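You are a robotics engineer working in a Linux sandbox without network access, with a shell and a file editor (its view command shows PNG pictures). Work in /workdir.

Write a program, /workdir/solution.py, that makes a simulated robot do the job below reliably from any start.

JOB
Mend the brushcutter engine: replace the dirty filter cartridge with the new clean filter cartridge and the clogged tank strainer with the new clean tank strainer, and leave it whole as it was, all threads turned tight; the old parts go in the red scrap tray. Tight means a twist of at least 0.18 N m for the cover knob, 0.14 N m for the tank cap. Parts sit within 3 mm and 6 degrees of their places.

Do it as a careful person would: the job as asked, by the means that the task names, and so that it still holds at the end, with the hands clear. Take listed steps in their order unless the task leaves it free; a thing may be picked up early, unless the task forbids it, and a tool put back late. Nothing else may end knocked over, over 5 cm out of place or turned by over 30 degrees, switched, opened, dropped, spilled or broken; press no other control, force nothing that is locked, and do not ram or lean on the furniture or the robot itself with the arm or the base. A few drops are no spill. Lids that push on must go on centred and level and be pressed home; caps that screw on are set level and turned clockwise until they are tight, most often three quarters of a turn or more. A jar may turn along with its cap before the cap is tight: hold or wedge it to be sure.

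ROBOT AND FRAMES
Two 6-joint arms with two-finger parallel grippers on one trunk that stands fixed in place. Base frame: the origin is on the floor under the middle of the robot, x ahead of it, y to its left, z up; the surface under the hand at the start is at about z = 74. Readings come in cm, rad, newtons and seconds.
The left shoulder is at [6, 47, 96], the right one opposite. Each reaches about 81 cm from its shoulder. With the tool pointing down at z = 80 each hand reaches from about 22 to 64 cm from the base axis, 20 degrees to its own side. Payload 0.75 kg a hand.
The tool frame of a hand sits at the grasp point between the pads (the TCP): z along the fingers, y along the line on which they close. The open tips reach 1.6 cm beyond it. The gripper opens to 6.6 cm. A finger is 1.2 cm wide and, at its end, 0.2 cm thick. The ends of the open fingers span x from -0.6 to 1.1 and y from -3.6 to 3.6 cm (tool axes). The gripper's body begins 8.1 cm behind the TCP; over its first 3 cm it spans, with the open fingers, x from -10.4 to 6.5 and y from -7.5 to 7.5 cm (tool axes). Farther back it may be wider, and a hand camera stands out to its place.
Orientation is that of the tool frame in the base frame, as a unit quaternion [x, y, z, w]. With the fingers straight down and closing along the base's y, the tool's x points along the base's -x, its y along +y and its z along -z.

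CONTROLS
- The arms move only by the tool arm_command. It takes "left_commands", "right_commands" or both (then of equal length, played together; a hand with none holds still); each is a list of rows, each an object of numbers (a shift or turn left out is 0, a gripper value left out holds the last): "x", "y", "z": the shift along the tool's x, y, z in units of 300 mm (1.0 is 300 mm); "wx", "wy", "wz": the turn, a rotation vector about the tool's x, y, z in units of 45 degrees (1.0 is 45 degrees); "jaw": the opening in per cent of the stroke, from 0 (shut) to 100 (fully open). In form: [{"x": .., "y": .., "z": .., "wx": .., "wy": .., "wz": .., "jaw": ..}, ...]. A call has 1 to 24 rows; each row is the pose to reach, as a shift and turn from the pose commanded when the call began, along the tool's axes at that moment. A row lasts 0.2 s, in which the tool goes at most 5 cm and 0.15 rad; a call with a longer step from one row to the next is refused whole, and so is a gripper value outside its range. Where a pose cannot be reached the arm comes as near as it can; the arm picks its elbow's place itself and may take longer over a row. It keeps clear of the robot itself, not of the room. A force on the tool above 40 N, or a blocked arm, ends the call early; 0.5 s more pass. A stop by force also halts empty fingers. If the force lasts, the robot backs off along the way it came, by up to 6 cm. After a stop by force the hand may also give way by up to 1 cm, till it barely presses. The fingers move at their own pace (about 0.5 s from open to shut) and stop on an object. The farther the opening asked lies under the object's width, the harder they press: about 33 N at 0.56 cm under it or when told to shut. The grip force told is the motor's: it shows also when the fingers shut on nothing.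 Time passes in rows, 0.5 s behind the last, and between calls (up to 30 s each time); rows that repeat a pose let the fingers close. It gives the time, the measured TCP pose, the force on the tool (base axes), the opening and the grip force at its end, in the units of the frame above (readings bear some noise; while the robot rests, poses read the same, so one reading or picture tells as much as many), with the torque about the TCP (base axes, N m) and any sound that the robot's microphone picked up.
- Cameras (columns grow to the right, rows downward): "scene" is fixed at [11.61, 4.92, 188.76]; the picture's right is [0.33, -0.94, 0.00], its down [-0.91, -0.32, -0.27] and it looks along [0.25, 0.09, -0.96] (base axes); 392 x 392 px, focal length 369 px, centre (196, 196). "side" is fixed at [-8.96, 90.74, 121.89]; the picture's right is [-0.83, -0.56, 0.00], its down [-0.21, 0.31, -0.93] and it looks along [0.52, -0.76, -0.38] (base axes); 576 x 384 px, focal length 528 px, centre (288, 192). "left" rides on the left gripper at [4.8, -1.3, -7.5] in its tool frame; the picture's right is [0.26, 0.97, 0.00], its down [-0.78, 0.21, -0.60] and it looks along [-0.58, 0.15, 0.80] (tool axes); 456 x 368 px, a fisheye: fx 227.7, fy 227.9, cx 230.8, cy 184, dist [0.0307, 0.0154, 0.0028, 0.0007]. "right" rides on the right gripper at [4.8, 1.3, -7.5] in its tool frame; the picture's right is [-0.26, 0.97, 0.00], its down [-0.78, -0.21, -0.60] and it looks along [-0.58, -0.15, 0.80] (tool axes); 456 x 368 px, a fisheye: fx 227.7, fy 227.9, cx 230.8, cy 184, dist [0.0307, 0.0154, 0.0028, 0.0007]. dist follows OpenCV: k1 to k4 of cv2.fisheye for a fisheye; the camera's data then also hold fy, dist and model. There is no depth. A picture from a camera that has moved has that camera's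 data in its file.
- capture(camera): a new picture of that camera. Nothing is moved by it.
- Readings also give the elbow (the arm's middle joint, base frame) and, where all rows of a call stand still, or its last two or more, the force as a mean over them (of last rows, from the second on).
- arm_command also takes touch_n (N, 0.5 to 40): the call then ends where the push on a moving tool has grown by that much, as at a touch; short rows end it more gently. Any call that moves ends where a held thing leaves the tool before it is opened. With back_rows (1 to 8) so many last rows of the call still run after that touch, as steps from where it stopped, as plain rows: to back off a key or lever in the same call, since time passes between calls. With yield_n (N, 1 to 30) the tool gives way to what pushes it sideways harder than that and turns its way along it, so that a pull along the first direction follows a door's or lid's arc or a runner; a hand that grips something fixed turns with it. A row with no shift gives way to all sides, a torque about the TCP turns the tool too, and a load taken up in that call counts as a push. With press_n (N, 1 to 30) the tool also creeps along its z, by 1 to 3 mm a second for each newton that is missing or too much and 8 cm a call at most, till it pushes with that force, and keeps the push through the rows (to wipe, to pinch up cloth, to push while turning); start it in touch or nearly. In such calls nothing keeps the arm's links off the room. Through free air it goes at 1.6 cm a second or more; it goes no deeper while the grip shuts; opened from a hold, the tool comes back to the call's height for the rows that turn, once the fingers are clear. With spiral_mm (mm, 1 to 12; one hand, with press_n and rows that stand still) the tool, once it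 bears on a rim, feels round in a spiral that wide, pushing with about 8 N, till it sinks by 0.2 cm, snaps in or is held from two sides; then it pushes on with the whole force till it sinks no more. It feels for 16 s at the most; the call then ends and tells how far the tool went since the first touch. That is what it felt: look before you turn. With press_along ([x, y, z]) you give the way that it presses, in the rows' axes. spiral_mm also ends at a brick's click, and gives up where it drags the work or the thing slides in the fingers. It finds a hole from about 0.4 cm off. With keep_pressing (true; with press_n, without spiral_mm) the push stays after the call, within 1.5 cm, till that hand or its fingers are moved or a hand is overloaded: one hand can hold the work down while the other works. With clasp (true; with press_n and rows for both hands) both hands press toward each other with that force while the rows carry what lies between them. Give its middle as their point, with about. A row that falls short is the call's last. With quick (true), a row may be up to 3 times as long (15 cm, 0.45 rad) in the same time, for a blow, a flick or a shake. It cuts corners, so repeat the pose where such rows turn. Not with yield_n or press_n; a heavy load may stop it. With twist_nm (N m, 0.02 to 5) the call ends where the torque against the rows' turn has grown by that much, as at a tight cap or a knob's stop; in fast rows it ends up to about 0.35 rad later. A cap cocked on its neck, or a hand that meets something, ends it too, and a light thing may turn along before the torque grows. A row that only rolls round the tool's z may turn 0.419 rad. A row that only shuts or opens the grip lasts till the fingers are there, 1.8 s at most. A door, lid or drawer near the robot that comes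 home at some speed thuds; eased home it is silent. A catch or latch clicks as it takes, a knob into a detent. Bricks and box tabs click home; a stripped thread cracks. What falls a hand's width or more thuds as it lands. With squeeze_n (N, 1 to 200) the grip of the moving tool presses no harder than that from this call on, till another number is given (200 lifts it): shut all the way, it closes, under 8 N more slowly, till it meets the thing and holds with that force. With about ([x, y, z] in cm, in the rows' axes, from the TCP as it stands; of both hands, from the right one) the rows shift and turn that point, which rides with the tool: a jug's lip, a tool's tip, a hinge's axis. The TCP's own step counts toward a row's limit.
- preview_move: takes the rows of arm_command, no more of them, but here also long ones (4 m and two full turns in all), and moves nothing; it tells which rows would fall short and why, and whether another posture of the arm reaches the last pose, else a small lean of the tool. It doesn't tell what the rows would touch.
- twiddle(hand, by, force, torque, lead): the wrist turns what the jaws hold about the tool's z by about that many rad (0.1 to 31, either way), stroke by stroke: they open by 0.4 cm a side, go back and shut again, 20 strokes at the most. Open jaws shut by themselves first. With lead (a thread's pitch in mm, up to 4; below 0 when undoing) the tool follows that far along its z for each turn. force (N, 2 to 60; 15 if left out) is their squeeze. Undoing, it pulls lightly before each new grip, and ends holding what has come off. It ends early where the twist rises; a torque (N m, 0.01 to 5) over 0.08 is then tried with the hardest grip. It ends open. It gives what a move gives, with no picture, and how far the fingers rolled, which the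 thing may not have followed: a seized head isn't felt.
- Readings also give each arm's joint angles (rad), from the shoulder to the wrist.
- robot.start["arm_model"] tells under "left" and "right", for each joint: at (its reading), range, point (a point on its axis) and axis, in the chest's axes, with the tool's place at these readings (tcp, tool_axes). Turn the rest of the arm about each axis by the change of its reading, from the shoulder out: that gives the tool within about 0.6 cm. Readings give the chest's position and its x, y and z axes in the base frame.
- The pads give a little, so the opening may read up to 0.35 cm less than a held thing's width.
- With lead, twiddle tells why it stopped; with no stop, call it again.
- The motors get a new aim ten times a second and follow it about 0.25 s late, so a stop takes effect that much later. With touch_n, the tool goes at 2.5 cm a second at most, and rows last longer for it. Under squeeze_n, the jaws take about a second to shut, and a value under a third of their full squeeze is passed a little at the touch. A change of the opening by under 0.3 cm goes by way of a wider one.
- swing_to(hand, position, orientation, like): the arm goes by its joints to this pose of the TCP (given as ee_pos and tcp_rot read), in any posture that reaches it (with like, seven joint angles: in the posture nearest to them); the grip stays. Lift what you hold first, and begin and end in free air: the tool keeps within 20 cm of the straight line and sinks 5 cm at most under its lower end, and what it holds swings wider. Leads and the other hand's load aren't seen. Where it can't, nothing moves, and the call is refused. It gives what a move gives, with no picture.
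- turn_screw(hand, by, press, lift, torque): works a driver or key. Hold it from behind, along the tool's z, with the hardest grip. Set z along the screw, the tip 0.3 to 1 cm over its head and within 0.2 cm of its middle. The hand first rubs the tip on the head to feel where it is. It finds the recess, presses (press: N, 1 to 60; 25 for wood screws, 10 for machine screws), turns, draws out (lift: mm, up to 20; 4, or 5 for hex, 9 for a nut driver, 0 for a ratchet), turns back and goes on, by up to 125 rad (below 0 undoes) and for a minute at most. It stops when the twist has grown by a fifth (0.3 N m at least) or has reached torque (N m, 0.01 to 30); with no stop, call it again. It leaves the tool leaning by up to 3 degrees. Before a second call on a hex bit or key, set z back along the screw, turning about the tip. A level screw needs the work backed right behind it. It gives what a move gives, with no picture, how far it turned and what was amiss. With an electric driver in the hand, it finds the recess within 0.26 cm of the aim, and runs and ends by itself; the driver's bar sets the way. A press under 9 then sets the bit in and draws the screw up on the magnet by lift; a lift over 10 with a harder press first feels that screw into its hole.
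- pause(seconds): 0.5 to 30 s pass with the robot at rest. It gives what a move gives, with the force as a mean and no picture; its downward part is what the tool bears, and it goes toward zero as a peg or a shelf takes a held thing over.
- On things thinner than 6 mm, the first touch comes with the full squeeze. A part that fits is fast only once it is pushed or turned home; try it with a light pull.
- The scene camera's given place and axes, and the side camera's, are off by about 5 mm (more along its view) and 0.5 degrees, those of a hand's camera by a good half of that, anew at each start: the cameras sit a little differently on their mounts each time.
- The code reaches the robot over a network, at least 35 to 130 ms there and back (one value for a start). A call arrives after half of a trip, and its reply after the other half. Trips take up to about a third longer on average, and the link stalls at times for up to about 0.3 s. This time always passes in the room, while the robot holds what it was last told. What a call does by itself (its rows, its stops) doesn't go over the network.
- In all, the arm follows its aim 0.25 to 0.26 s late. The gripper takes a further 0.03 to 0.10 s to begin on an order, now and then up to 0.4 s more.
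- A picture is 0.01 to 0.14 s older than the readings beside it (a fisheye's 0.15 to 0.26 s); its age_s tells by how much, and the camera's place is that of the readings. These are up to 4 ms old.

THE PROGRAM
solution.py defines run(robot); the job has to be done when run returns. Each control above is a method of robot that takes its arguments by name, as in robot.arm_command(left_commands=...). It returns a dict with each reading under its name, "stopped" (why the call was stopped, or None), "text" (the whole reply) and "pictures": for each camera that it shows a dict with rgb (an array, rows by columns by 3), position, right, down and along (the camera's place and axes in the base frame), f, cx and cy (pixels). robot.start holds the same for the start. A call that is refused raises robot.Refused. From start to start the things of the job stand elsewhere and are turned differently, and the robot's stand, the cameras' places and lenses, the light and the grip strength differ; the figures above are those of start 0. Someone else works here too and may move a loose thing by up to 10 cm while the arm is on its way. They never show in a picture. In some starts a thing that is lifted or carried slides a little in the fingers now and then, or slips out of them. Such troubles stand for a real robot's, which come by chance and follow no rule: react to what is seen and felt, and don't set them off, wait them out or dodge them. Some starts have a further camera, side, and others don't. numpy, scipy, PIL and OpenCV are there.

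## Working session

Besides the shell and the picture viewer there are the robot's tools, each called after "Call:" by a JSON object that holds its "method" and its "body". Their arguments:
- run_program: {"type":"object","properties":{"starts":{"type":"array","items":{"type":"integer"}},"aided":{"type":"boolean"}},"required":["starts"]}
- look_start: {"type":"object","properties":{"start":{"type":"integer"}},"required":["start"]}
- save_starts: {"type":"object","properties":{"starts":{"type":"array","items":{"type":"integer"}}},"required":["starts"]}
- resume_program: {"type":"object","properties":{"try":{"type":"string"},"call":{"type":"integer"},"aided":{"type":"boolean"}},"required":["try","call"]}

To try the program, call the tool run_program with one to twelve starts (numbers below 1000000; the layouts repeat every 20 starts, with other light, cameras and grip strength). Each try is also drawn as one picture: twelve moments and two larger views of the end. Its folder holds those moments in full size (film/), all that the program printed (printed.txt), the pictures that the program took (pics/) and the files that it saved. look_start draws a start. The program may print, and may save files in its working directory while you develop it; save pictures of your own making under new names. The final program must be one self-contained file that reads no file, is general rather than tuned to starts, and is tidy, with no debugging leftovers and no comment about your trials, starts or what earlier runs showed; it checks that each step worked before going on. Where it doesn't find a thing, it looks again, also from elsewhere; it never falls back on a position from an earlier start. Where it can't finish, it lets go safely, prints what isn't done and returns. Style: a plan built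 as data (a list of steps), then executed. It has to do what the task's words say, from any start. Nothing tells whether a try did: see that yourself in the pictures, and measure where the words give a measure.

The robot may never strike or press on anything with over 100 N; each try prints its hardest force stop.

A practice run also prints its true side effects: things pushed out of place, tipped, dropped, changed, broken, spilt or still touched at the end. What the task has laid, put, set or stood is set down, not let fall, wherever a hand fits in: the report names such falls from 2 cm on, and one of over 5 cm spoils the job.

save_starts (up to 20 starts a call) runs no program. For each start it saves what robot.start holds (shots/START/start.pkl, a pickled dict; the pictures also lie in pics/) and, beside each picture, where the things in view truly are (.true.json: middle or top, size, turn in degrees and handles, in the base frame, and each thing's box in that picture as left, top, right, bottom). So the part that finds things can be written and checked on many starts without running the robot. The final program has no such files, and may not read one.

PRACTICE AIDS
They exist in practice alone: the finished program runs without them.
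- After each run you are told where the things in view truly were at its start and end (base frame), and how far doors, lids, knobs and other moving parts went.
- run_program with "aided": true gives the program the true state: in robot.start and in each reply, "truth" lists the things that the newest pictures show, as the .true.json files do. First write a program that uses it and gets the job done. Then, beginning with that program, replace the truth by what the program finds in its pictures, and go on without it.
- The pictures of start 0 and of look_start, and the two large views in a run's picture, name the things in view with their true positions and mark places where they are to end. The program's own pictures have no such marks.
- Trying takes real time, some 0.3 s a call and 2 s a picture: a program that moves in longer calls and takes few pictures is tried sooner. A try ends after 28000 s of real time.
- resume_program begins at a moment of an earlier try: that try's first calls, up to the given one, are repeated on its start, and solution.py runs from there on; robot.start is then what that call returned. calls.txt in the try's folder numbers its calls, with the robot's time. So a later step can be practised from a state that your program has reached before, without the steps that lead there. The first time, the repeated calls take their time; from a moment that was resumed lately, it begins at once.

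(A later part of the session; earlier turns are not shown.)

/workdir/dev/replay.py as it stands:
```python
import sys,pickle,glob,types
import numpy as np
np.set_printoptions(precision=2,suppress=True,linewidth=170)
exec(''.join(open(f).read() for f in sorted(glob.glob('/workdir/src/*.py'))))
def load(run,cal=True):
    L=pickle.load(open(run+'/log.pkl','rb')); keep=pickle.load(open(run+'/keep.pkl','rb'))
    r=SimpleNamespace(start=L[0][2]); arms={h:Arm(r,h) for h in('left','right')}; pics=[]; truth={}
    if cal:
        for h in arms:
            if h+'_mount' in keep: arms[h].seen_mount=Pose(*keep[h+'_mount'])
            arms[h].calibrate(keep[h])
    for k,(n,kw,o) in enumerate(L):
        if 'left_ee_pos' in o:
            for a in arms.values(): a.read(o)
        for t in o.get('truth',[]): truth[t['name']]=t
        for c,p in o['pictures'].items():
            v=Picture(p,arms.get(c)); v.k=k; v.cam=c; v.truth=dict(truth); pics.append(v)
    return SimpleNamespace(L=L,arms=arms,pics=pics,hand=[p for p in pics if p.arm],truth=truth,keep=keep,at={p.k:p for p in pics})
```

```bash
cd /workdir && cat src/70_job.py
```

```text
# ---------------------------------------------------------------- the work

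@dataclass
class Hold:
    """A part in a hand: how far the tool leans against the part's axis, and where the part's top is in the tool's frame."""

    arm: Arm
    part: Thing
    lean: float
    top: np.ndarray

    @property
    def pose(self):
        return Pose(self.top, FINGERS_DOWN @ turn([0, self.lean, 0]))

    def tool_at(self, top, swivel):
        R = self.arm.aimed(top, self.lean, swivel)
        return Pose(top - R @ self.top, R)

    def measure(self, picture):
        """See how the part sits in the fingers, in which it may have slid or swung; tells whether it was seen."""
        poses = []
        for swing, slide in product((0, 12, -12, 25, -25), (0, 0.6, 1.2, -0.6)):
            guess = picture.tool * self.pose.turned([0, swing * DEG, 0], PINCH) * Pose(-slide * UP)
            pose = self.part.best_fit(picture, [guess], tilt=0.1)
            if pose and abs(picture.tool.inner(pose.p)[1]) < 0.3:
                poses.append(pose)
                if pose.score > 0.6:
                    break
        if poses:
            seen = picture.tool.inverse() * max(poses, key=lambda pose: pose.score)
            self.top, self.lean = seen.p, np.arctan2(-seen.R[0, 2], -seen.R[2, 2])
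        return max((pose.score for pose in poses), default=0)


class Job:
    """The skills that the plan's steps call for."""

    # Where each hand goes to look over the bench, with lean and swivel in degrees; it rests at the last place.
    VIEWS = {
        "left": [((32, 42, 110), 0, 0), ((44, 34, 100), 0, 70), ((44, 30, 100), 0, -70), ((42, 16, 98), 30, 0),
                 ((30, 16, 108), 0, -20), ((44, 8, 99), 25, 30), ((40, 26, 98), 0, 20), ((28, 48, 106), 0, 0)],
        "right": [((34, -24, 108), 0, 0), ((36, -10, 99), 0, -70), ((38, -10, 99), 0, 70), ((44, -4, 98), 32, 0),
                  ((28, -2, 104), 0, 0), ((46, -12, 100), 10, 25), ((28, -48, 106), 0, 0)],
    }

    def __init__(self, robot):
        self.robot = robot
        self.arms = [Arm(robot, side) for side in self.VIEWS]
        self.scene = Scene()
        self.router = Router(self.scene, self.arms)
        self.pictures = [Picture(robot.start["pictures"][arm.side], arm) for arm in self.arms]
        self.calibrated = False
        self.hold = None

    # ---- moving about

    def holding(self, arm):
        return self.hold is not None and self.hold.arm is arm

    def clear(self, arm, ground, pose):
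        """Whether the hand and its load stay over the map at this pose."""
        load = self.hold.part.hull(self.hold.pose) if self.holding(arm) else HAND[:1]
        return self.scene.above(ground, pose.outer(np.vstack([HAND, load])))

    def over(self, arm, ground, pose):
        """The pose, raised till it is clear."""
        poses = (arm.in_reach(pose.raised(by)) for by in range(30))
        return next((pose for pose in poses if self.clear(arm, ground, pose)), arm.in_reach(pose.raised(30)))

    def travel(self, arm, goal):
        """Go up, across and down, no higher than it takes, with the other arm out of the way."""
        for other in self.arms:
            if other is not arm:
                self.rest(other)
        self.fly(arm, goal)

    def fly(self, arm, goal):
        ground, ends = self.scene.heights(2), (arm.pose, goal)
        if length((goal.p - arm.pose.p)[:2]) + 10 * length(arm.pose.error_to(goal)[3:]) < 1:
            return arm.move(goal)
        for level in np.arange(BENCH + 8, BENCH + 34, 2):
            corners = [arm.in_reach(end.raised(level - end.p[2])) if level > end.p[2] else end for end in ends]
            path = corners[:1] + arm.line(*corners, step=1.5)
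            if all(self.clear(arm, ground, pose) for pose in path) and arm.reaches(*path[::2]):
                break
        corners = [corner for corner, end in zip(corners, ends) if corner is not end]
        return arm.move(*corners, goal, step=2.5 if self.holding(arm) else 3.5, swing=0.12 if self.holding(arm) else 0.25)

    def view_pose(self, arm, view, shift=(0, 0, 0)):
        point, lean, swivel = np.add(view[0], shift), view[1] * DEG, view[2] * DEG
        return self.over(arm, self.scene.heights(2), Pose(point, arm.aimed(point, lean, swivel)))

    def rest(self, arm):
        home = self.VIEWS[arm.side][-1]
        if length(arm.pose.p - home[0]) > 8:
            self.fly(arm, self.view_pose(arm, home))

    # ---- looking

    def survey(self, attempt):
        """Look over the bench with both hands, from other places at each attempt."""
        shift = min(attempt, 1) * np.array([3 * np.cos(2.4 * attempt), 4 * np.sin(2.4 * attempt), 1])
        pictures = []
        for arm in self.arms:
            for view in self.VIEWS[arm.side]:
                self.travel(arm, self.view_pose(arm, view, shift))
                pictures.append(self.look(arm))
        if self.calibrated:
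            return self.scene.update(pictures)
        self.pictures += pictures
        for arm in self.arms:
            find_mount(arm, [picture for picture in self.pictures if picture.arm is arm])
        spots, doubt = calibrate(self.arms, self.pictures[-34:])
        if doubt > 0.6 * DEG:
            raise Failed("the pictures show too little to calibrate the arms")
        self.scene.update(pictures)
        self.scene.note_clutter(spots)
        self.calibrated = True

    def look(self, arm):
        picture = arm.look()
        if self.holding(arm):
            self.measure_hold(picture)
            picture.hide(self.hold.part.hull(picture.tool * self.hold.pose))
        return picture

    def locate(self, thing, picture):
        poses = thing.sightings(picture, thing.pose, 2.5)
        if not poses:
            raise Failed(f"the {thing.name} isn't where it was expected")
        self.scene.note(thing, poses[0])

    def measure_hold(self, picture):
        """See how the part sits in the fingers, in which it may have slid or swung."""
        hold, best = self.hold, None
        if hold.arm.opening < hold.part.width - 0.6:
            raise Failed(f"the {hold.part.name} has left the fingers")
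        for swing, slide in product((0, 15, -15), (0, 0.5, 1, -0.5)):
            guess = picture.tool * hold.pose.turned([0, swing * DEG, 0], PINCH) * Pose(-slide * UP)
            best = max(filter(None, [best, *hold.part.sightings(picture, guess, 1, tilt=0.1)]), key=lambda pose: pose.score, default=None)
            if best and best.score > 0.55:
                break
        if best:
            x, _, z = best.R[:, 2] @ picture.tool.R
            hold.top = picture.tool.inner(best.p)
            if abs(np.arctan2(-x, -z) - hold.lean) > 4 * DEG:
                hold.lean = np.arctan2(-x, -z)
            hold.top = picture.tool.inner(fit(picture, hold.part.shape, self.righted(best, picture.tool * hold.pose), (1, 1, 0.5, 0.003, 0.003, 1)).p)

    @staticmethod
    def righted(pose, like):
        return pose.turned(np.cross(pose.R[:, 2], like.R[:, 2]), pose.p)

    def look_past_load(self, arm, near, points):
        """Take a picture from the pose close to the given one at which the held part hides least of the points."""
        trial, ground = self.look(arm), self.scene.heights(2)

        def merit(pose):
            trial.pose = pose * arm.mount
            return trial.colours(points)[1].mean() - 0.02 * length(pose.p - near.p) - (not arm.reaches(pose))

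        side = near.R[:, 1]
        shifts = [across * side + ahead * np.cross(side, UP) + up * UP
                  for across, ahead, up in product((0, -5, 5, -9, 9), (0, 3, -3), (0, 4, 10))]
        self.travel(arm, max((self.over(arm, ground, near.shifted(shift)) for shift in shifts), key=merit))
        return self.look(arm)

    # ---- taking and putting

    def reach_for(self, part, grip, swivel):
        """Bring the open fingers round the part, by a look from close by."""
        arm = grip.arm
        for _ in range(3):
            before = part.pose.p
            self.travel(arm, part.grasp(arm, before, grip.lean, swivel) * BACKED_OFF)
            self.locate(part, self.look(arm))
            if length(part.pose.p - before) < 0.7:
                break
        goal = part.grasp(arm, part.pose.p, grip.lean, swivel)
        arm.approach(goal, -goal.R[:, 2], 0.2)

    def pinch(self, arm, part, force=SQUEEZE):
        arm.jaws(0, force)
        if abs(arm.opening - part.width) > 0.28:
            raise Failed(f"the fingers missed the {part.name}")

    def let_go(self, arm, part):
        """Open, back off and see where the part stands."""
        arm.jaws(STROKE)
        arm.move(arm.pose * BACKED_OFF, step=1)
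        self.locate(part, self.look(arm))

    def take(self, part, grip):
        arm, seated = grip.arm, part.place == ON_ENGINE
        self.reach_for(part, grip, grip.swivel - grip.swing)
        self.pinch(arm, part)
        top = arm.pose.inner(part.pose.p) * (1, 0, 1)
        if seated and part.thread:
            self.unscrew(part, grip)
        elif not arm.lift(1):
            raise Failed(f"the {part.name} is stuck")
        self.hold, part.place = Hold(arm, part, grip.lean, top), IN_HAND
        free = BENCH + part.level + part.rise + 1.2 if seated else part.pose.p[2] + 2
        arm.move(arm.pose.raised(max(free - arm.pose.outer(top)[2], 0.5)), step=0.8)

    def inspect(self, site, grip):
        """Look at the site again just before the part goes there."""
        arm, part, scene = grip.arm, site.part, self.scene
        near = self.hold.tool_at(site.top, grip.swivel).raised(site.rise + 2)
        if site.place == ON_BENCH:
            patch = site.top + np.vstack([circle(r, -part.height) for r in np.arange(0.5, part.shape.radius + 1, 0.5)])
            colours, seen = self.look_past_load(arm, near, patch).colours(patch)
            if (seen & ~scene.wood.fits(colours)).mean() > 0.2:
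                raise Failed(f"the spot for the {part.name} isn't free")
            return
        base = scene.tray if site.place == IN_TRAY else scene.stack(part.seat)[-1]
        before = base.pose.p
        self.locate(base, self.look_past_load(arm, near, base.pose.outer(base.shape.points)))
        site.top = site.top + (base.pose.p - before) * (1, 1, 0)

    def put(self, site, grip):
        arm, part, hold = grip.arm, site.part, self.hold
        self.inspect(site, grip)
        self.travel(arm, hold.tool_at(site.top, grip.swivel).raised(site.rise + 1.8))
        self.look(arm)
        goal = hold.tool_at(site.top, grip.swivel)
        proud = site.thread.pitch * site.thread.length / TURN if site.thread else 0
        if site.place == ON_ENGINE:
            arm.approach(goal.raised(part.mouth + 0.6), 1.2 * UP, 0.12)
        else:
            arm.approach(goal.raised(0.6), UP, 0.5)
        self.set_down(arm, goal.p[2] + proud, (0.15, 0.3, 0.45) if site.place == ON_ENGINE else ())
        self.hold, part.place, part.pose = None, site.place, Pose(site.top + proud * UP)
        if site.thread:
            site.thread.undone = site.thread.length
        self.let_go(arm, part)
        if site.place == ON_ENGINE and (abs(part.pose.p - site.top - proud * UP) > (0.4, 0.4, 0.45)).any():
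            raise Failed(f"the {part.name} doesn't sit right")

    def set_down(self, arm, level, rubs):
        """Lower the load till it rests; where it is held up above the level, rub it round to find the way in."""
        for radius in (*rubs, None):
            arm.lower(arm.pose.p[2] - level + 1.2)
            if arm.pose.p[2] < level + 0.45:
                return
            if radius:
                arm.rub(radius)
        raise Failed(f"the {self.hold.part.name} doesn't go down")

    def bring(self, part, place):
        """Carry the part to a place, handing it over by way of the bench where need be."""
        if part.place == LOST:
            raise Failed(f"the {part.name} is lost")
        for _ in range(4):
            takes = [Grip(self.hold.arm, self.hold.lean, 0, 0, 0)] if self.hold else self.router.takes(part)
            leg = self.router.first_leg(part, place, takes)
            if not self.hold:
                self.take(part, leg.take)
            self.put(leg.site, leg.put)
            if part.place == place:
                return
        raise Failed(f"the {part.name} isn't {place}")

    # ---- threads

    def helix(self, arm, part, angle, step):
        """Poses that turn the pinched part along its thread, anticlockwise."""
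        start = arm.pose
        axis = start.outer(start.inner(part.pose.p) * (1, 0, 1))
        angles = np.linspace(0, angle, int(abs(angle) / step) + 2)[1:]
        return [start.turned(a * UP, axis).raised(part.thread.pitch * a / TURN) for a in angles]

    def stroke(self, arm, part, angle, **options):
        before = arm.swivel(arm.pose)
        try:
            arm.guide(self.helix(arm, part, angle, 0.13), **options)
        finally:
            part.thread.undone = min(part.thread.undone + arm.swivel(arm.pose) - before, part.thread.length)

    def regrip(self, part, grip, swivel, force=SQUEEZE):
        """Let go, swing round the part to the swivel, look at it and pinch it again."""
        arm, thread = grip.arm, part.thread
        arm.jaws(STROKE)
        part.pose = Pose(self.scene.seated(part) + max(thread.undone, 0) / TURN * thread.pitch * UP)
        now = arm.swivel(arm.pose)
        swivels = np.linspace(now, swivel, int(abs(swivel - now) / 0.28) + 2)[1:]
        arm.move(*(part.grasp(arm, part.pose.p, grip.lean, s) for s in swivels), swing=0.33, rest=2)
        self.locate(part, self.look(arm))
        goal = part.grasp(arm, part.pose.p, grip.lean, swivel)
        if length(goal.p - arm.pose.p) > 0.3:
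            arm.approach(goal, -goal.R[:, 2], 0.2)
        self.pinch(arm, part, force)

    def unscrew(self, part, grip):
        """Undo the pinched part stroke by stroke, till a light pull lifts it."""
        arm, thread = grip.arm, part.thread
        for _ in range(int((thread.length + 1.5 * TURN) / (2 * grip.swing)) + 1):
            self.stroke(arm, part, 2 * grip.swing)
            if thread.undone >= thread.length:
                if arm.lift(0.8):
                    return
                arm.guide([arm.pose.raised(-0.4)])
            self.regrip(part, grip, grip.swivel - grip.swing)
        raise Failed(f"the {part.name} doesn't come off")

    def wrench(self, part, grip):
        """Turn on by small steps with the full grip; tells whether the twist got well beyond tight."""
        arm, swing = grip.arm, min(grip.swing, 35 * DEG)
        self.regrip(part, grip, grip.swivel + swing, FULL_SQUEEZE)
        arm.guide([arm.pose])
        for pose in self.helix(arm, part, -2 * swing, 3.5 * DEG):
            arm.follow([pose], onward=True)
            if arm.twist_about(part.pose.p) > 2.5 * part.thread.tight:
                return True
        return False

    # ---- the plan's verbs

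    def take_off(self, part):
        if part.place != ON_BENCH:
            self.bring(part, ON_BENCH)

    def scrap(self, part):
        if part.place != IN_TRAY:
            self.bring(part, IN_TRAY)

    def fit(self, part):
        self.bring(part, ON_ENGINE)

    def tighten(self, part):
        grip = min(self.router.takes(part), key=lambda grip: grip.cost, default=None)
        if grip is None:
            raise Failed(f"no hand can turn the {part.name}")
        arm, thread = grip.arm, part.thread
        self.reach_for(part, grip, grip.swivel + grip.swing)
        self.pinch(arm, part)
        while thread.undone > -1.5 * TURN:
            if thread.undone > thread.length - TURN / 2:
                arm.lower(1)
            try:
                self.stroke(arm, part, -2 * grip.swing, twist_nm=0.15)
            except Resisted:
                if self.wrench(part, grip):
                    thread.undone = 0
                    break
            self.regrip(part, grip, grip.swivel + grip.swing)
        part.pose = Pose(self.scene.seated(part))
        self.let_go(arm, part)
        if thread.undone or part.pose.p[2] > BENCH + part.level + 0.35:
            thread.undone = thread.length
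            self.fit(part)
            raise Failed(f"the {part.name} didn't run down its thread")

    # ---- running the plan

    def recover(self):
        """After a failure: keep a part that is still held, let go of anything else, and rise clear of the work."""
        self.scene.known = False
        for arm in self.arms:
            if self.holding(arm):
                arm.jaws(0)
                if arm.opening < self.hold.part.width - 0.6:
                    self.hold.part.place, self.hold = LOST, None
            if not self.holding(arm):
                arm.jaws(STROKE)
            arm.guide([arm.pose])
            safe = self.over(arm, self.scene.heights(2), arm.pose)
            if safe.p[2] > arm.pose.p[2] + 0.5:
                arm.move(safe, step=1.5)

    def perform(self, verb, name):
        """Do a step of the plan; returns why it could not be done, or None."""
        trouble = None
        for attempt in range(ATTEMPTS):
            try:
                if trouble:
                    self.recover()
                if not self.scene.known:
                    self.survey(attempt)
                getattr(self, verb.replace(" ", "_"))(self.scene.things[name])
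                return None
            except (Failed, self.robot.Refused) as failure:
                trouble = failure
                print(f"{verb} {name}: {failure}")
        return trouble

    def finish(self, tidy):
        """Leave the hands empty and clear of the work."""
        for attempt in range(3):
            try:
                if attempt or not tidy:
                    self.recover()
                if self.hold:
                    self.survey(attempt)
                    self.bring(self.hold.part, ON_BENCH)
                for arm in self.arms:
                    self.rest(arm)
                return
            except (Failed, self.robot.Refused) as failure:
                print(f"clearing the hands: {failure}")


def run(robot):
    job, steps = Job(robot), list(PLAN)
    while steps and job.perform(*steps[0]) is None:
        steps.pop(0)
    job.finish(tidy=not steps)
    print("Not done: " + "; ".join(map(" ".join, steps)) if steps else "Done: both parts are renewed and the engine is closed.")
```

```bash
cd /workdir && cat dev/mock.py dev/puts.py dev/calls.py dev/data.py dev/mkdata.py; ls runs; df -h . | tail -1
```

```text
"""Offline mock: ideal arms, simple contacts and threads, vision from the truth."""
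import sys,json,time,traceback; sys.path.insert(0,'/workdir/dev')
import replay as M
from replay import *
cv2.setNumThreads(1)
TN={'cover knob':'cover knob','tank cap':'tank cap','clean cartridge':'clean filter cartridge','clean strainer':'clean tank strainer','scrap tray':'red scrap tray'}
class Refused(Exception): pass
class Mock:
    Refused=Refused
    def __init__(s,n,events=()):
        s.start=pickle.load(open('/workdir/shots/%d/start.pkl'%n,'rb')); s.T=T={}; s.events=dict(events)
        for f in glob.glob('/workdir/shots/%d/pics/*.true.json'%n):
            for t in json.load(open(f))['things']: T[t['name']]=t
        T.setdefault('red scrap tray',dict(centre=[T['brushcutter engine']['centre'][0]+6,-19,75.5],yaw=-100,foot_top_z=[74,77]))
        T.setdefault('service parts tray',dict(centre=[42,36,74],yaw=-90))
        s.arm={h:Arm(s,h) for h in('left','right')}; s.q={h:a.joints.copy() for h,a in s.arm.items()}
        s.cmd={h:a.command for h,a in s.arm.items()}; s.open={h:6.6 for h in s.arm}; s.F={h:np.zeros(3) for h in s.arm}; s.tau={h:0 for h in s.arm}
        s.th={t.name:t for t in all_things()}; s.held={}; s.t=0; s.calls=0; s.pics=0; s.notes=[]; s.lifts=0
        for k,m in TN.items(): s.th[k].pose=Pose([*T[m]['centre'][:2],T[m]['foot_top_z'][1]],turn(T[m]['yaw']*DEG*UP) if k=='scrap tray' else np.eye(3))
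        for t in s.th.values():
            if t.pose is None: t.pose=Pose([*s.th['cover knob' if t.seat=='air box' else 'tank cap'].pose.p[:2],74+t.level])
        s.world=Scene(); s.world.things=s.th; s.world.tray=s.th['scrap tray']; s.world.known=True
        e=T['brushcutter engine']; p=T['service parts tray']; G=Scene.GRID
        s.front=min(e['centre'][0]-16,s.th['clean cartridge'].pose.p[0]-4,s.th['clean strainer'].pose.p[0]-4,30)
        def rect(t,a,b): return (abs(Pose(t['centre'],turn(t['yaw']*DEG*UP)).inner(G)[...,:2])<(a,b)).all(-1)
        s.bare=(G[...,0]>s.front)&(G[...,0]<62)&(G[...,1]>-42)&(G[...,1]<58)&~rect(e,15.5,8.5)&~rect(p,7.5,8.5)&~rect(T['red scrap tray'],8.5,9.5)
        s.minq4=9; s.side=0; s.maxst=0; s.maxdq=0; s.near=99
    def note(s,*a): s.notes.append('%.0f '%s.t+' '.join(map(str,a)))
    def reply(s,stopped=None,pics={}):
        o=dict(stopped=stopped,t=s.t,pictures=pics); s.calls+=1; s.t+=.12
        for h,a in s.arm.items():
            j=np.zeros(7); j[Chain.MOVING]=s.q[h]
            o.update({h+'_joint angles':j,h+'_ee_pos':a.chain.pose(s.q[h]).p,h+'_grip_width':s.open[h],h+'_finger_force':0,h+'_contact_force':s.F[h],h+'_torque':[0,0,s.tau[h]]})
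        return o
    def pause(s,seconds): s.t+=seconds; return s.reply()
    def capture(s,camera): s.pics+=1; return s.reply(pics={camera:s.start['pictures'][camera]})
    def support(s,t,p):
        seat=s.th[t.seat].pose.p
        if length((p-seat)[:2])<.4: return ON_ENGINE,74+t.level+(t.thread.undone/TURN*t.thread.pitch if t.thread else 0)
        if s.world.in_tray(np.r_[p[:2],76]): return IN_TRAY,74.4+t.height
        return ON_BENCH,74+t.height
    def arm_command(s,quick=False,twist_nm=None,squeeze_n=None,**kw):
        (k,rows),=kw.items(); h=k[:-9]; a=s.arm[h]; base=last=s.cmd[h]; assert 1<=len(rows)<=24
        P=[base*Pose([30*r[c] for c in 'xyz'],turn([np.pi/4*r['w'+c] for c in 'xyz'])) for r in rows]
        for p in P:
            d=length(last.error_to(p).reshape(2,3)); last=p
            if (d>np.array([5,.15])*(3 if quick else 1)).any(): raise Refused('row too long %s'%d)
        s.t+=.5; ground=s.world.heights(0.01,[t for t in s.th.values() if t.name in('air box','scrap tray') or length((t.pose.p-P[-1].p)[:2])<4 or length((t.pose.p-P[0].p)[:2])<4])
        for p,r in zip(P,rows):
            s.t+=.2; s.cmd[h]=p; old=a.chain.pose(s.q[h]); sag,fr=a.chain.slack(s.q[h]); want=a.chain.solve(p,s.q[h]+sag)-sag
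            q=np.clip(s.q[h],want-fr,want+fr); new=a.chain.pose(q); s.F[h]=np.zeros(3); s.tau[h]=0
            if h in s.held:
                t,rel=s.held[h]; top=new.outer(rel); place,z=s.support(t,t.pose.p)
                if place==ON_ENGINE and top[2]<74+t.level+t.mouth: d=(s.th[t.seat].pose.p-top)*(1,1,0); s.side=max(s.side,length(d)); new=new.shifted(d); top=top+d
                place,z=s.support(t,top)
                if t.thread and place==ON_ENGINE and (top[2]<z+.1 or t.thread.undone<t.thread.length-.2):
                    u=t.thread.undone+old.error_to(new)[5]; t.thread.undone=float(np.clip(u,-.5,t.thread.length)); s.tau[h]=max(.3-u,0)*1.5
                    place,z=s.support(t,top)
                    if t.thread.undone<t.thread.length-.2 and top[2]>z: s.F[h][2]=(z-top[2])*15; new=new.raised(z-top[2])
                if top[2]<z: s.F[h][2]=(z-top[2])*15; new=new.raised(z-top[2])
                q=a.chain.solve(new,q); t.pose=Pose(new.outer(rel))
                if t.pose.p[2]>z+1.5 and s.events.get(('slip',s.lifts)) is not None and length((t.pose.p-s.from_)[:2])>=s.events[('slip',s.lifts)]:
                    del s.events[('slip',s.lifts)]; t.pose=Pose([*t.pose.p[:2],z]); t.place=place; del s.held[h]; s.open[h]=0; s.q[h]=q; s.cmd[h]=new; s.note('SLIP',t.name,t.pose.p,place); return s.reply('a held thing left the tool')
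            s.maxdq=max(s.maxdq,abs(q-s.q[h]).max()); s.q[h]=q; s.minq4=min(s.minq4,q[4]); s.maxst=max(s.maxst,a.stretch(new))
            if ((a.chain.range-q[:,None])*(-1,1)).min()<0: s.note('RANGE',h,q)
            if not s.world.above(ground,new.outer(HAND)): s.note('HIT',h,new.p)
            o='left' if h=='right' else 'right'; s.near=min(s.near,length(new.p-s.arm[o].chain.pose(s.q[o]).p))
            if 'jaw' in r:
                s.t+=.8; s.open[h]=r['jaw']*.066
                if r['jaw']>50 and h in s.held:
                    t,_=s.held.pop(h); t.place,z=s.support(t,t.pose.p)
                    if t.pose.p[2]>z+.3: s.note('DROP',t.name,t.pose.p[2]-z)
                    t.pose=Pose([*t.pose.p[:2],z])
                    if t.place!=ON_ENGINE: s.note(h[0],t.name,'->',t.pose.p[:2].round())
                elif r['jaw']<50:
                    for t in sorted(s.th.values(),key=lambda t:-t.pose.p[2]):
                        if t.width and length((new.outer(PINCH)-t.pose.p)*(1,1,.5))<1: s.held[h]=(t,new.inner(t.pose.p)); s.open[h]=t.width; s.lifts+=not(t.thread and t.place==ON_ENGINE); t.place=IN_HAND; s.from_=t.pose.p; break
            if twist_nm and s.tau[h]>twist_nm: s.cmd[h]=new; return s.reply('the torque grew')
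        return s.reply()
def job(arg):
    n,events=arg; m=Mock(n,events); t0=time.time()
    def sightings(self,picture,guess,span,tilt=0):
        p=copy(m.th[self.name].pose); p.score=.9
        if tilt>.01: p.R=guess.R
        ok=length((p.p-guess.p)[:2])<span+.5 and abs(p.p[2]-guess.p[2])<1.5 and picture.colours(p.outer(self.shape.points))[1].mean()>.2
        return [p] if ok else []
    def map_bench(self,pictures): self.bare=m.bare; self.wood=Tint()
    Thing.sightings=sightings; Scene.map_bench=map_bench
    M.find_mount=lambda *a:None; M.calibrate=lambda *a:(np.zeros((0,3)),0); M.fit=lambda pic,shape,guess,*a,**k:guess
    M.print=m.note
    if not hasattr(Router,'_fl'): Router._fl=Router.first_leg
    def fl(self,part,place,takes):
        c=time.process_time(); l=Router._fl(self,part,place,takes)
        m.note('  leg',part.name,l.take.arm.side[0],'lean %.0f sw %.0f±%.0f -> %.0f±%.0f'%tuple(np.degrees([l.take.lean,l.take.swivel,l.take.swing,l.put.swivel,l.put.swing])),'cost %.1f cpu %.1f'%(l.cost,time.process_time()-c)); return l
    Router.first_leg=fl
    try: M.run(m)
    except Exception: m.note(traceback.format_exc())
    return '== %d front %.0f t=%.0f calls %d pics %d minq4 %.2f stretch %.1f dq %.2f near %.0f side %.2f cpu %.0f\n'%(n,m.front,m.t,m.calls,m.pics,m.minq4,m.maxst,m.maxdq,m.near,m.side,time.time()-t0)+'\n'.join(l for l in m.notes if V or not('leg' in l or '->' in l))[:4000]
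if __name__=='__main__':
    from multiprocessing import Pool
    V='-v' in sys.argv; ev=[eval(a[2:]) for a in sys.argv if a.startswith('-e')]; N=[int(a) for a in sys.argv[1:] if a[0]!='-'] or range(20)
    for o in Pool(2).imap(job,[(n,ev[0] if ev else {}) for n in N]): print(o,flush=True)
import sys,re,numpy as np
np.set_printoptions(precision=2,suppress=True)
vec=lambda s:np.array(s.split(),float); out=[]
for run in sys.argv[2:]:
    cur=None
    for l in open(run+'/dev.txt'):
        if m:=re.search(r' leg (\w+ \w+) (\w+) lean (\S+) .* -> (\S+)\+-\S+ (.*) \[',l): part,side,lean,sw,place=m.groups()
        if m:=re.search(r'hold .* err \[(.*?)\] tilt (\S+) (\S+)',l): herr=vec(m[1]); tilt=m[3]
        if m:=re.search(r'saw .* err \[(.*?)\]',l): berr=vec(m[1]); cur=None
        if 'xx' in l and cur: cur.append('FAIL'); cur=None
        if m:=re.search(r'approach \[(.*?)\] off \[(.*?)\]',l): goal,off=vec(m[1]),vec(m[2])
        if m:=re.search(r'\[(\d+) .*set down to (\S+)',l):
            r=goal[:2]-(6,47 if side=='left' else -47); r/=np.hypot(*r); B=np.array([r,(-r[1],r[0])]); level=float(m[2])
            cur=[part,run[-3:],m[1],side[0],lean,sw,'vis',B@(berr-herr)[:2],'t',tilt,'off',B@off[:2]]
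            if sys.argv[1] in place: out.append(cur)
        if cur and (m:=re.search(r'lower (\w+) \[(.*?)\] F \[(.*?)\]',l)): p=vec(m[2]); cur+=['|',B@(p-goal)[:2],'h%.2f F%.0f'%(p[2]-level,vec(m[3])[2])]
for c in sorted(out,key=lambda c:c[0]): print(*c)
import sys; sys.path.insert(0,'/workdir/dev')
from replay import *
run,side,name,k0,k1=sys.argv[1:6]
L=pickle.load(open(run+'/log.pkl','rb')); keep=pickle.load(open(run+'/keep.pkl','rb')); a=Arm(SimpleNamespace(start=L[0][2]),side); a.seen_mount=Pose(*keep[side+'_mount']); a.calibrate(keep[side])
for k in range(int(k0),min(len(L),int(k1)+1)):
    n,kw,o=L[k]
    if 'left_ee_pos' not in o: continue
    a.read(o); t=[t for t in o.get('truth',[]) if name in t['name']]; rows=kw.get(side+'_commands',[])
    print(k,n[:5],len(rows),'G',a.pose.outer([.5,0,.9]),'st %.1f'%a.stretch(a.pose),'F',a.force,'T',a.torque,a.opening,a.grip_force,*((t[0]['centre'],t[0]['yaw'],t[0]['tilt']) if t else ()),(o.get('stopped') or '')[:60])
import sys; sys.path.insert(0,'/workdir/dev')
from replay import *
from sheet import sheet
from draw import overlay
cv2.setNumThreads(1)
TH={t.name:t for t in all_things()}
class Data:
    def __init__(s,name):
        s.name=name=str(name); f=glob.glob('/workdir/data/*%s.pkl'%name); d=pickle.load(open(sorted(f)[-1],'rb')); s.__dict__.update(d)
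        s.arms={h:Arm(SimpleNamespace(start=s.start),h) for h in('left','right')}
        for h,a in s.arms.items(): a.seen_mount=Pose(*s.keep[h+'_mount']); a.calibrate(s.keep[h])
    def pic(s,k,hold=None):
        cam,p,rd,truth=s.pics[k]; a=s.arms[cam]; a.read(rd); v=Picture(p,a); v.k='%s:%d'%(s.name[-3:],k); v.cam=cam[0]; v.truth=truth
        if hold: v.hide(TH[hold[0]].hull(v.tool*Hold(a,TH[hold[0]],hold[2],hold[1]).pose))
        return v
    def guess(s,it): return Pose(it['true'][0]+it['off'],turn(it['true'][1]*DEG*UP))
ALL=sorted(f[14:-4] for f in glob.glob('/workdir/data/*.pkl'))
"""Collect the close looks of runs into data/<run>.pkl"""
import sys,re,os; sys.path.insert(0,'/workdir/dev')
from replay import *
TN={'cover knob':'cover knob','tank cap':'tank cap','clean cartridge':'clean filter cartridge','dirty cartridge':'dirty filter cartridge','clean strainer':'clean tank strainer','clogged strainer':'clogged tank strainer','scrap tray':'red scrap tray','filter cover':'filter cover'}
def top(truth,n):
    t=truth.get(TN.get(n))
    if t: return np.r_[t['centre'][:2],t['foot_top_z'][1]],t['yaw'],t['tilt']
    e=truth.get('brushcutter engine')
    if e and n in Scene.SEATS: return Pose([*e['centre'][:2],84.1 if n=='air box' else 83.7],turn(e['yaw']*DEG*UP)).outer(Scene.SEATS[n]),0,e['tilt']
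vec=lambda s:np.array(s.split(),float)
for run in sys.argv[1:]:
    L=pickle.load(open(run+'/log.pkl','rb')); keep=pickle.load(open(run+'/keep.pkl','rb')); truth={}; TT={}; last={}
    for k,(n,kw,o) in enumerate(L):
        for t in o.get('truth',[]): truth[t['name']]=t
        if 'left_ee_pos' in o: rd={a:b for a,b in o.items() if a.startswith(('left_','right_'))}
        if n=='capture': TT[k]=dict(truth); last[k]=rd
    items=[]; part=None; hold=None; off=np.zeros(3)
    for l in open(run+'/dev.txt'):
        m=re.match(r'\[(\d+) ',l)
        if not m: continue
        k=int(m[1])
        if m:=re.search(r' leg (\w+ \w+) ',l): part=m[1]
        if m:=re.search(r'hold \[(.*?)\] lean (\S+)',l): hold=(k,part,vec(m[1]),float(m[2])*DEG); items.append(dict(k=k,kind='hold',name=part,hold=hold[1:],true=top(TT[k],part),off=off))
        m=re.search(r'saw (\w+ \w+) \[(.*?)\] err \[(.*?)\]',l); f=re.search(r'xx locate Failed the (\w+ \w+) ',l)
        if (m or f) and k in TT:
            name=(m or f)[1]
            if m and abs(vec(m[3])).max()<1 and name not in('scrap tray',): off=vec(m[3])*(1,1,0)
            items.append(dict(k=k,kind='saw' if m else 'miss',name=name,hold=hold[1:] if hold and hold[0]==k else None,true=top(TT[k],name),off=off,seen=vec(m[2]) if m else None))
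    start={a:b for a,b in L[0][2].items()}
    pickle.dump(dict(start=start,keep=keep,items=items,pics={k:(L[k][1]['camera'],L[k][2]['pictures'][L[k][1]['camera']],last[k],TT[k]) for k in TT}),open('data/%s.pkl'%os.path.basename(run),'wb'))
002_start0
003_start0
003_start1
003_start2
003_start8
004_start0
005_start0
005_start4
006_start0
006_start12
006_start17
006_start3
006_start4
006_start7
006_start8
006_start9
007_start0
007_start4
007_start9
008_start0
008_start4
008_start9
009_start0
009_start1
009_start2
009_start3
009_start6
009_start9
010_start100
010_start102
010_start105
010_start108
010_start109
010_start110
010_start113
010_start114
010_start115
010_start117
010_start118
010_start119
/dev/vda        252G  5.1G   77G   7% /
```

View /workdir/runs/010_start117/film.png

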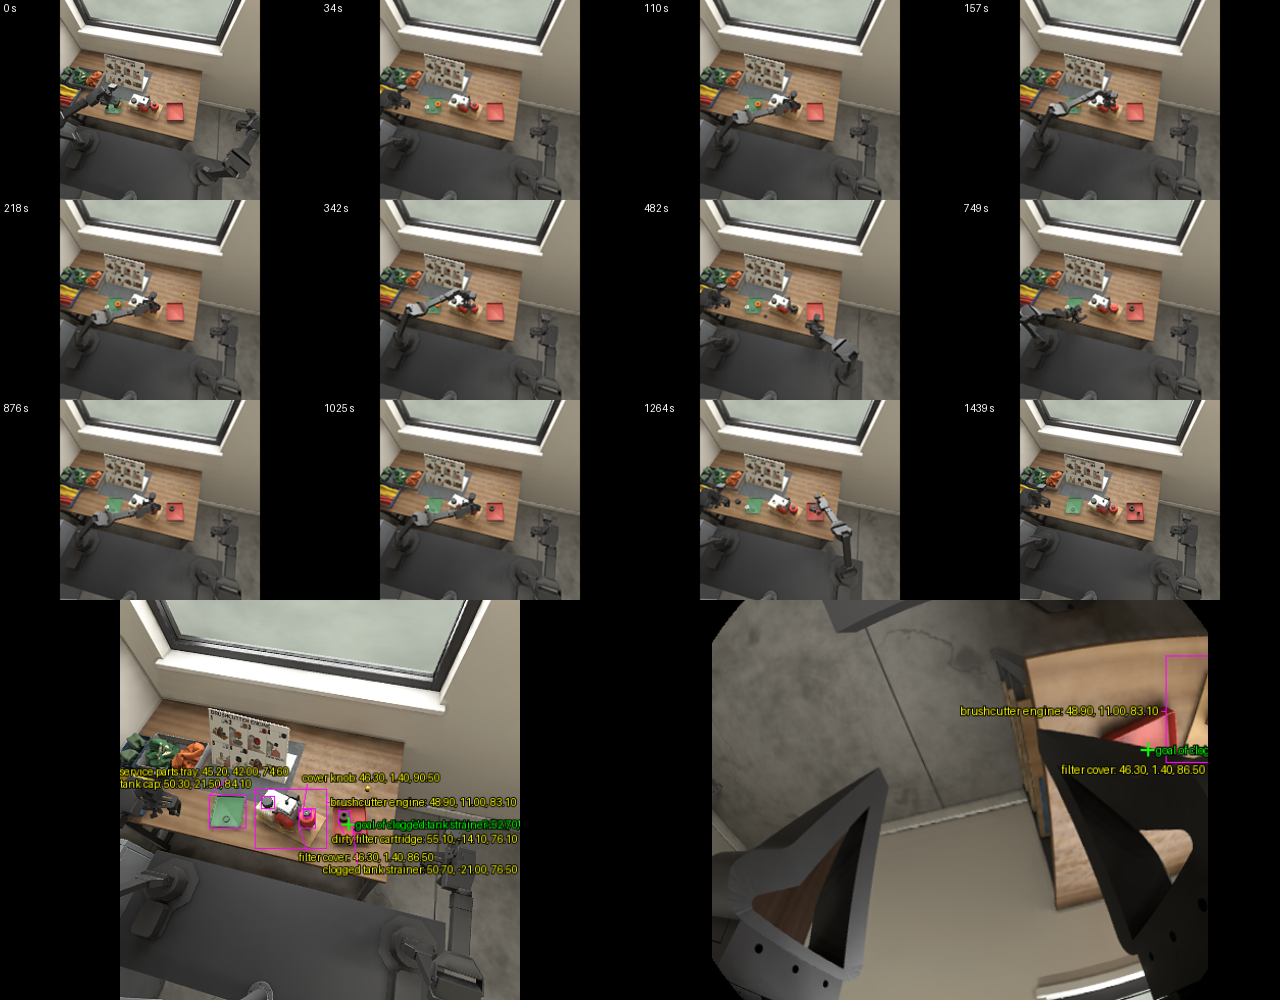

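```bash
cd /workdir && python dev/puts.py engine runs/010_start1* | cut -c1-260
```

```text
clean cartridge 100 286 l 15 -10 vis [0.06 0.11] t 1 off [-0.06  0.  ] | [0.09 0.03] h-0.08 F9
clean cartridge 102 380 r 20 0 vis [ 0.12 -0.09] t 1 off [0.05 0.05] | [0.02 0.02] h0.00 F11
clean cartridge 105 431 l 15 -10 vis [ 0.04 -0.02] t 1 off [-0.01 -0.08] | [0.04 0.03] h0.02 F10
clean cartridge 108 883 r 40 10 vis [ 0.08 -0.  ] t 1 off [-0.02  0.09] | [ 0.06 -0.05] h-0.03 F7 FAIL
clean cartridge 109 483 r 30 0 vis [ 0.06 -0.14] t 1 off [ 0.03 -0.06] | [0.03 0.03] h0.07 F8
clean cartridge 110 422 r 15 50 vis [0.05 0.05] t 0 off [ 0.08 -0.  ] | [ 0.07 -0.02] h-0.01 F9
clean cartridge 113 300 l 40 30 vis [0.01 0.12] t 0 off [-0.07 -0.04] | [ 0.03 -0.04] h-0.12 F8 FAIL
clean cartridge 113 398 r 15 30 vis [0.03 0.1 ] t 0 off [0.07 0.03] | [ 0.05 -0.01] h0.06 F10
clean cartridge 114 376 r 30 0 vis [ 0.02 -0.09] t 0 off [ 0.09 -0.04] | [ 0.17 -0.1 ] h0.18 F9
clean cartridge 115 395 l 40 40 vis [-0.08  0.07] t 1 off [ 0.04 -0.05] | [ 0.11 -0.04] h-0.09 F12 FAIL
clean cartridge 115 499 r 25 -20 vis [ 0.05 -0.06] t 0 off [-0.01 -0.05] | [ 0.12 -0.09] h0.98 F7 | [ 0.37 -0.02] h0.96 F11 | [ 0.53 -0.08] h0.74 F17 | [ 0.86 -0.24] h0.25 F15
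clean cartridge 117 460 l 25 30 vis [0.13 0.11] t 0 off [-0.05  0.06] | [ 0.07 -0.07] h0.02 F9
clean cartridge 118 434 r 20 0 vis [ 0.13 -0.15] t 1 off [ 0.02 -0.08] | [0.05 0.06] h0.06 F9
clean cartridge 119 257 l 20 -20 vis [0.05 0.05] t 0 off [-0.02  0.  ] | [ 0.07 -0.07] h-0.09 F9
clean strainer 105 927 l 10 -10 vis [0.04 0.04] t 1 off [ 0.02 -0.01] | [ 0.07 -0.06] h0.07 F16 FAIL
clean strainer 109 900 l 10 0 vis [-0.05  0.1 ] t 1 off [ 0.02 -0.06] | [-0.01 -0.1 ] h0.01 F6 FAIL
clean strainer 110 817 l 10 0 vis [0.04 0.18] t 1 off [0.09 0.01] | [0.05 0.02] h0.02 F6 FAIL
clean strainer 113 823 l 10 -20 vis [-0.03  0.13] t 1 off [-0.05  0.01] | [0.09 0.07] h0.00 F10 FAIL
clean strainer 115 925 l 10 -20 vis [0.08 0.03] t 0 off [ 0.02 -0.07] | [0.04 0.04] h0.04 F7 FAIL
clean strainer 115 1028 l 10 -20 vis [0.04 0.09] t 1 off [0.03 0.02] | [0.02 0.1 ] h0.05 F11 FAIL
clean strainer 117 895 l 10 -30 vis [-0.07 -0.08] t 0 off [0.04 0.03] | [ 0.05 -0.02] h0.05 F8
clean strainer 118 902 l 25 0 vis [-0.01  0.  ] t 0 off [ 0.04 -0.03] | [ 0.09 -0.08] h-0.06 F16
clean strainer 119 614 l 10 -20 vis [-0.04  0.03] t 1 off [-0.05  0.05] | [ 0.06 -0.03] h-0.05 F14 FAIL
cover knob 100 376 r 10 0 vis [ 0.06 -0.03] t 0 off [-0.01 -0.04] | [ 0.01 -0.19] h0.67 F6 | [-0.01 -0.08] h-0.12 F12
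cover knob 102 458 r 25 0 vis [-0.04 -0.01] t 1 off [0.01 0.02] | [ 0.01 -0.01] h-0.10 F9
cover knob 105 520 l 20 0 vis [0.37 0.11] t 4 off [-0.08 -0.03] | [ 0.02 -0.01] h1.02 F6 | [0.31 0.04] h0.98 F12 | [0.74 0.09] h0.84 F13 | [1.05 0.19] h0.62 F12 FAIL
cover knob 105 609 l 30 -0 vis [-0.05  0.02] t 0 off [-0.02  0.01] | [ 0.09 -0.02] h-0.08 F6
cover knob 109 568 r 25 0 vis [-0.05 -0.08] t 1 off [ 0.01 -0.01] | [0.05 0.11] h-0.01 F11
cover knob 110 512 r 15 -0 vis [-0.03 -0.05] t 1 off [-0.03  0.04] | [ 0.03 -0.03] h-0.11 F10
cover knob 113 497 r 20 -0 vis [ 0.03 -0.09] t 0 off [-0.11 -0.02] | [ 0.33 -0.11] h0.69 F10 | [ 0.5  -0.11] h0.64 F9 | [ 0.6  -0.02] h-0.25 F12
cover knob 114 454 r 30 0 vis [ 0.06 -0.02] t 0 off [ 0.07 -0.02] | [0.2  0.02] h1.00 F7 | [ 0.43 -0.05] h0.96 F12 | [ 0.75 -0.04] h0.86 F11 | [ 1.17 -0.13] h0.38 F10 FAIL
cover knob 115 593 r 25 0 vis [-0.06  0.03] t 1 off [ 0.03 -0.06] | [ 0.02 -0.06] h0.04 F10
cover knob 117 544 l 35 0 vis [-0.16  0.02] t 1 off [0.01 0.01] | [ 0.11 -0.02] h-0.10 F11
cover knob 118 508 r 30 0 vis [-0.01 -0.06] t 1 off [-0.   -0.04] | [ 0.04 -0.03] h0.00 F12
cover knob 119 344 r 0 -0 vis [-0.    0.11] t 0 off [-0.17 -0.04] | [0.02 0.07] h-0.02 F8
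filter cover 100 329 r 10 0 vis [0.   0.05] t 1 off [-0.06 -0.12] | [0.04 0.08] h-0.12 F13
filter cover 102 416 r 20 0 vis [-0.09 -0.03] t 1 off [-0.03  0.09] | [-0.01 -0.05] h-0.02 F9
filter cover 105 471 r 25 0 vis [ 0.11 -0.13] t 0 off [0.01 0.08] | [-0.01  0.18] h1.02 F12 | [0.02 0.17] h0.21 F6
filter cover 109 522 r 25 0 vis [-0.04 -0.01] t 0 off [-0.01 -0.05] | [ 0.04 -0.05] h3.16 F7 | [0.11 0.02] h1.22 F6 | [0.2  0.02] h0.05 F10
filter cover 110 464 r 15 0 vis [ 0.19 -0.05] t 5 off [0.05 0.04] | [0.09 0.03] h2.95 F7 | [ 0.05 -0.03] h-0.14 F6
filter cover 113 441 r 15 0 vis [-0.05  0.04] t 1 off [0.  0.1] | [0.03 0.01] h3.09 F8 | [ 0.03 -0.07] h0.06 F9
filter cover 114 414 r 25 0 vis [ 0.01 -0.09] t 1 off [-0.05  0.01] | [-0.02  0.01] h1.77 F6 | [ 0.01 -0.01] h0.22 F8
filter cover 115 546 r 20 0 vis [-0.03  0.06] t 0 off [0.04 0.03] | [ 0.08 -0.02] h0.00 F7
filter cover 117 502 r 30 0 vis [ 0.11 -0.09] t 1 off [ 0.   -0.08] | [0.12 0.05] h3.22 F8 | [0.06 0.1 ] h0.12 F12
filter cover 118 470 r 25 0 vis [-0.02 -0.03] t 1 off [0.01 0.06] | [0.13 0.06] h3.20 F7 | [-0.04 -0.02] h0.92 F8 | [ 0.1  -0.06] h0.10 F12
filter cover 119 292 r 10 0 vis [-0.01  0.01] t 0 off [0.01 0.04] | [0.18 0.03] h-0.03 F7
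tank cap 117 939 l 0 -0 vis [ 0.04 -0.  ] t 1 off [0.03 0.02] | [0.1  0.05] h0.07 F8
tank cap 118 938 l 0 -0 vis [ 0.04 -0.03] t 1 off [-0.03  0.01] | [-0.11  0.11] h-0.03 F6
```

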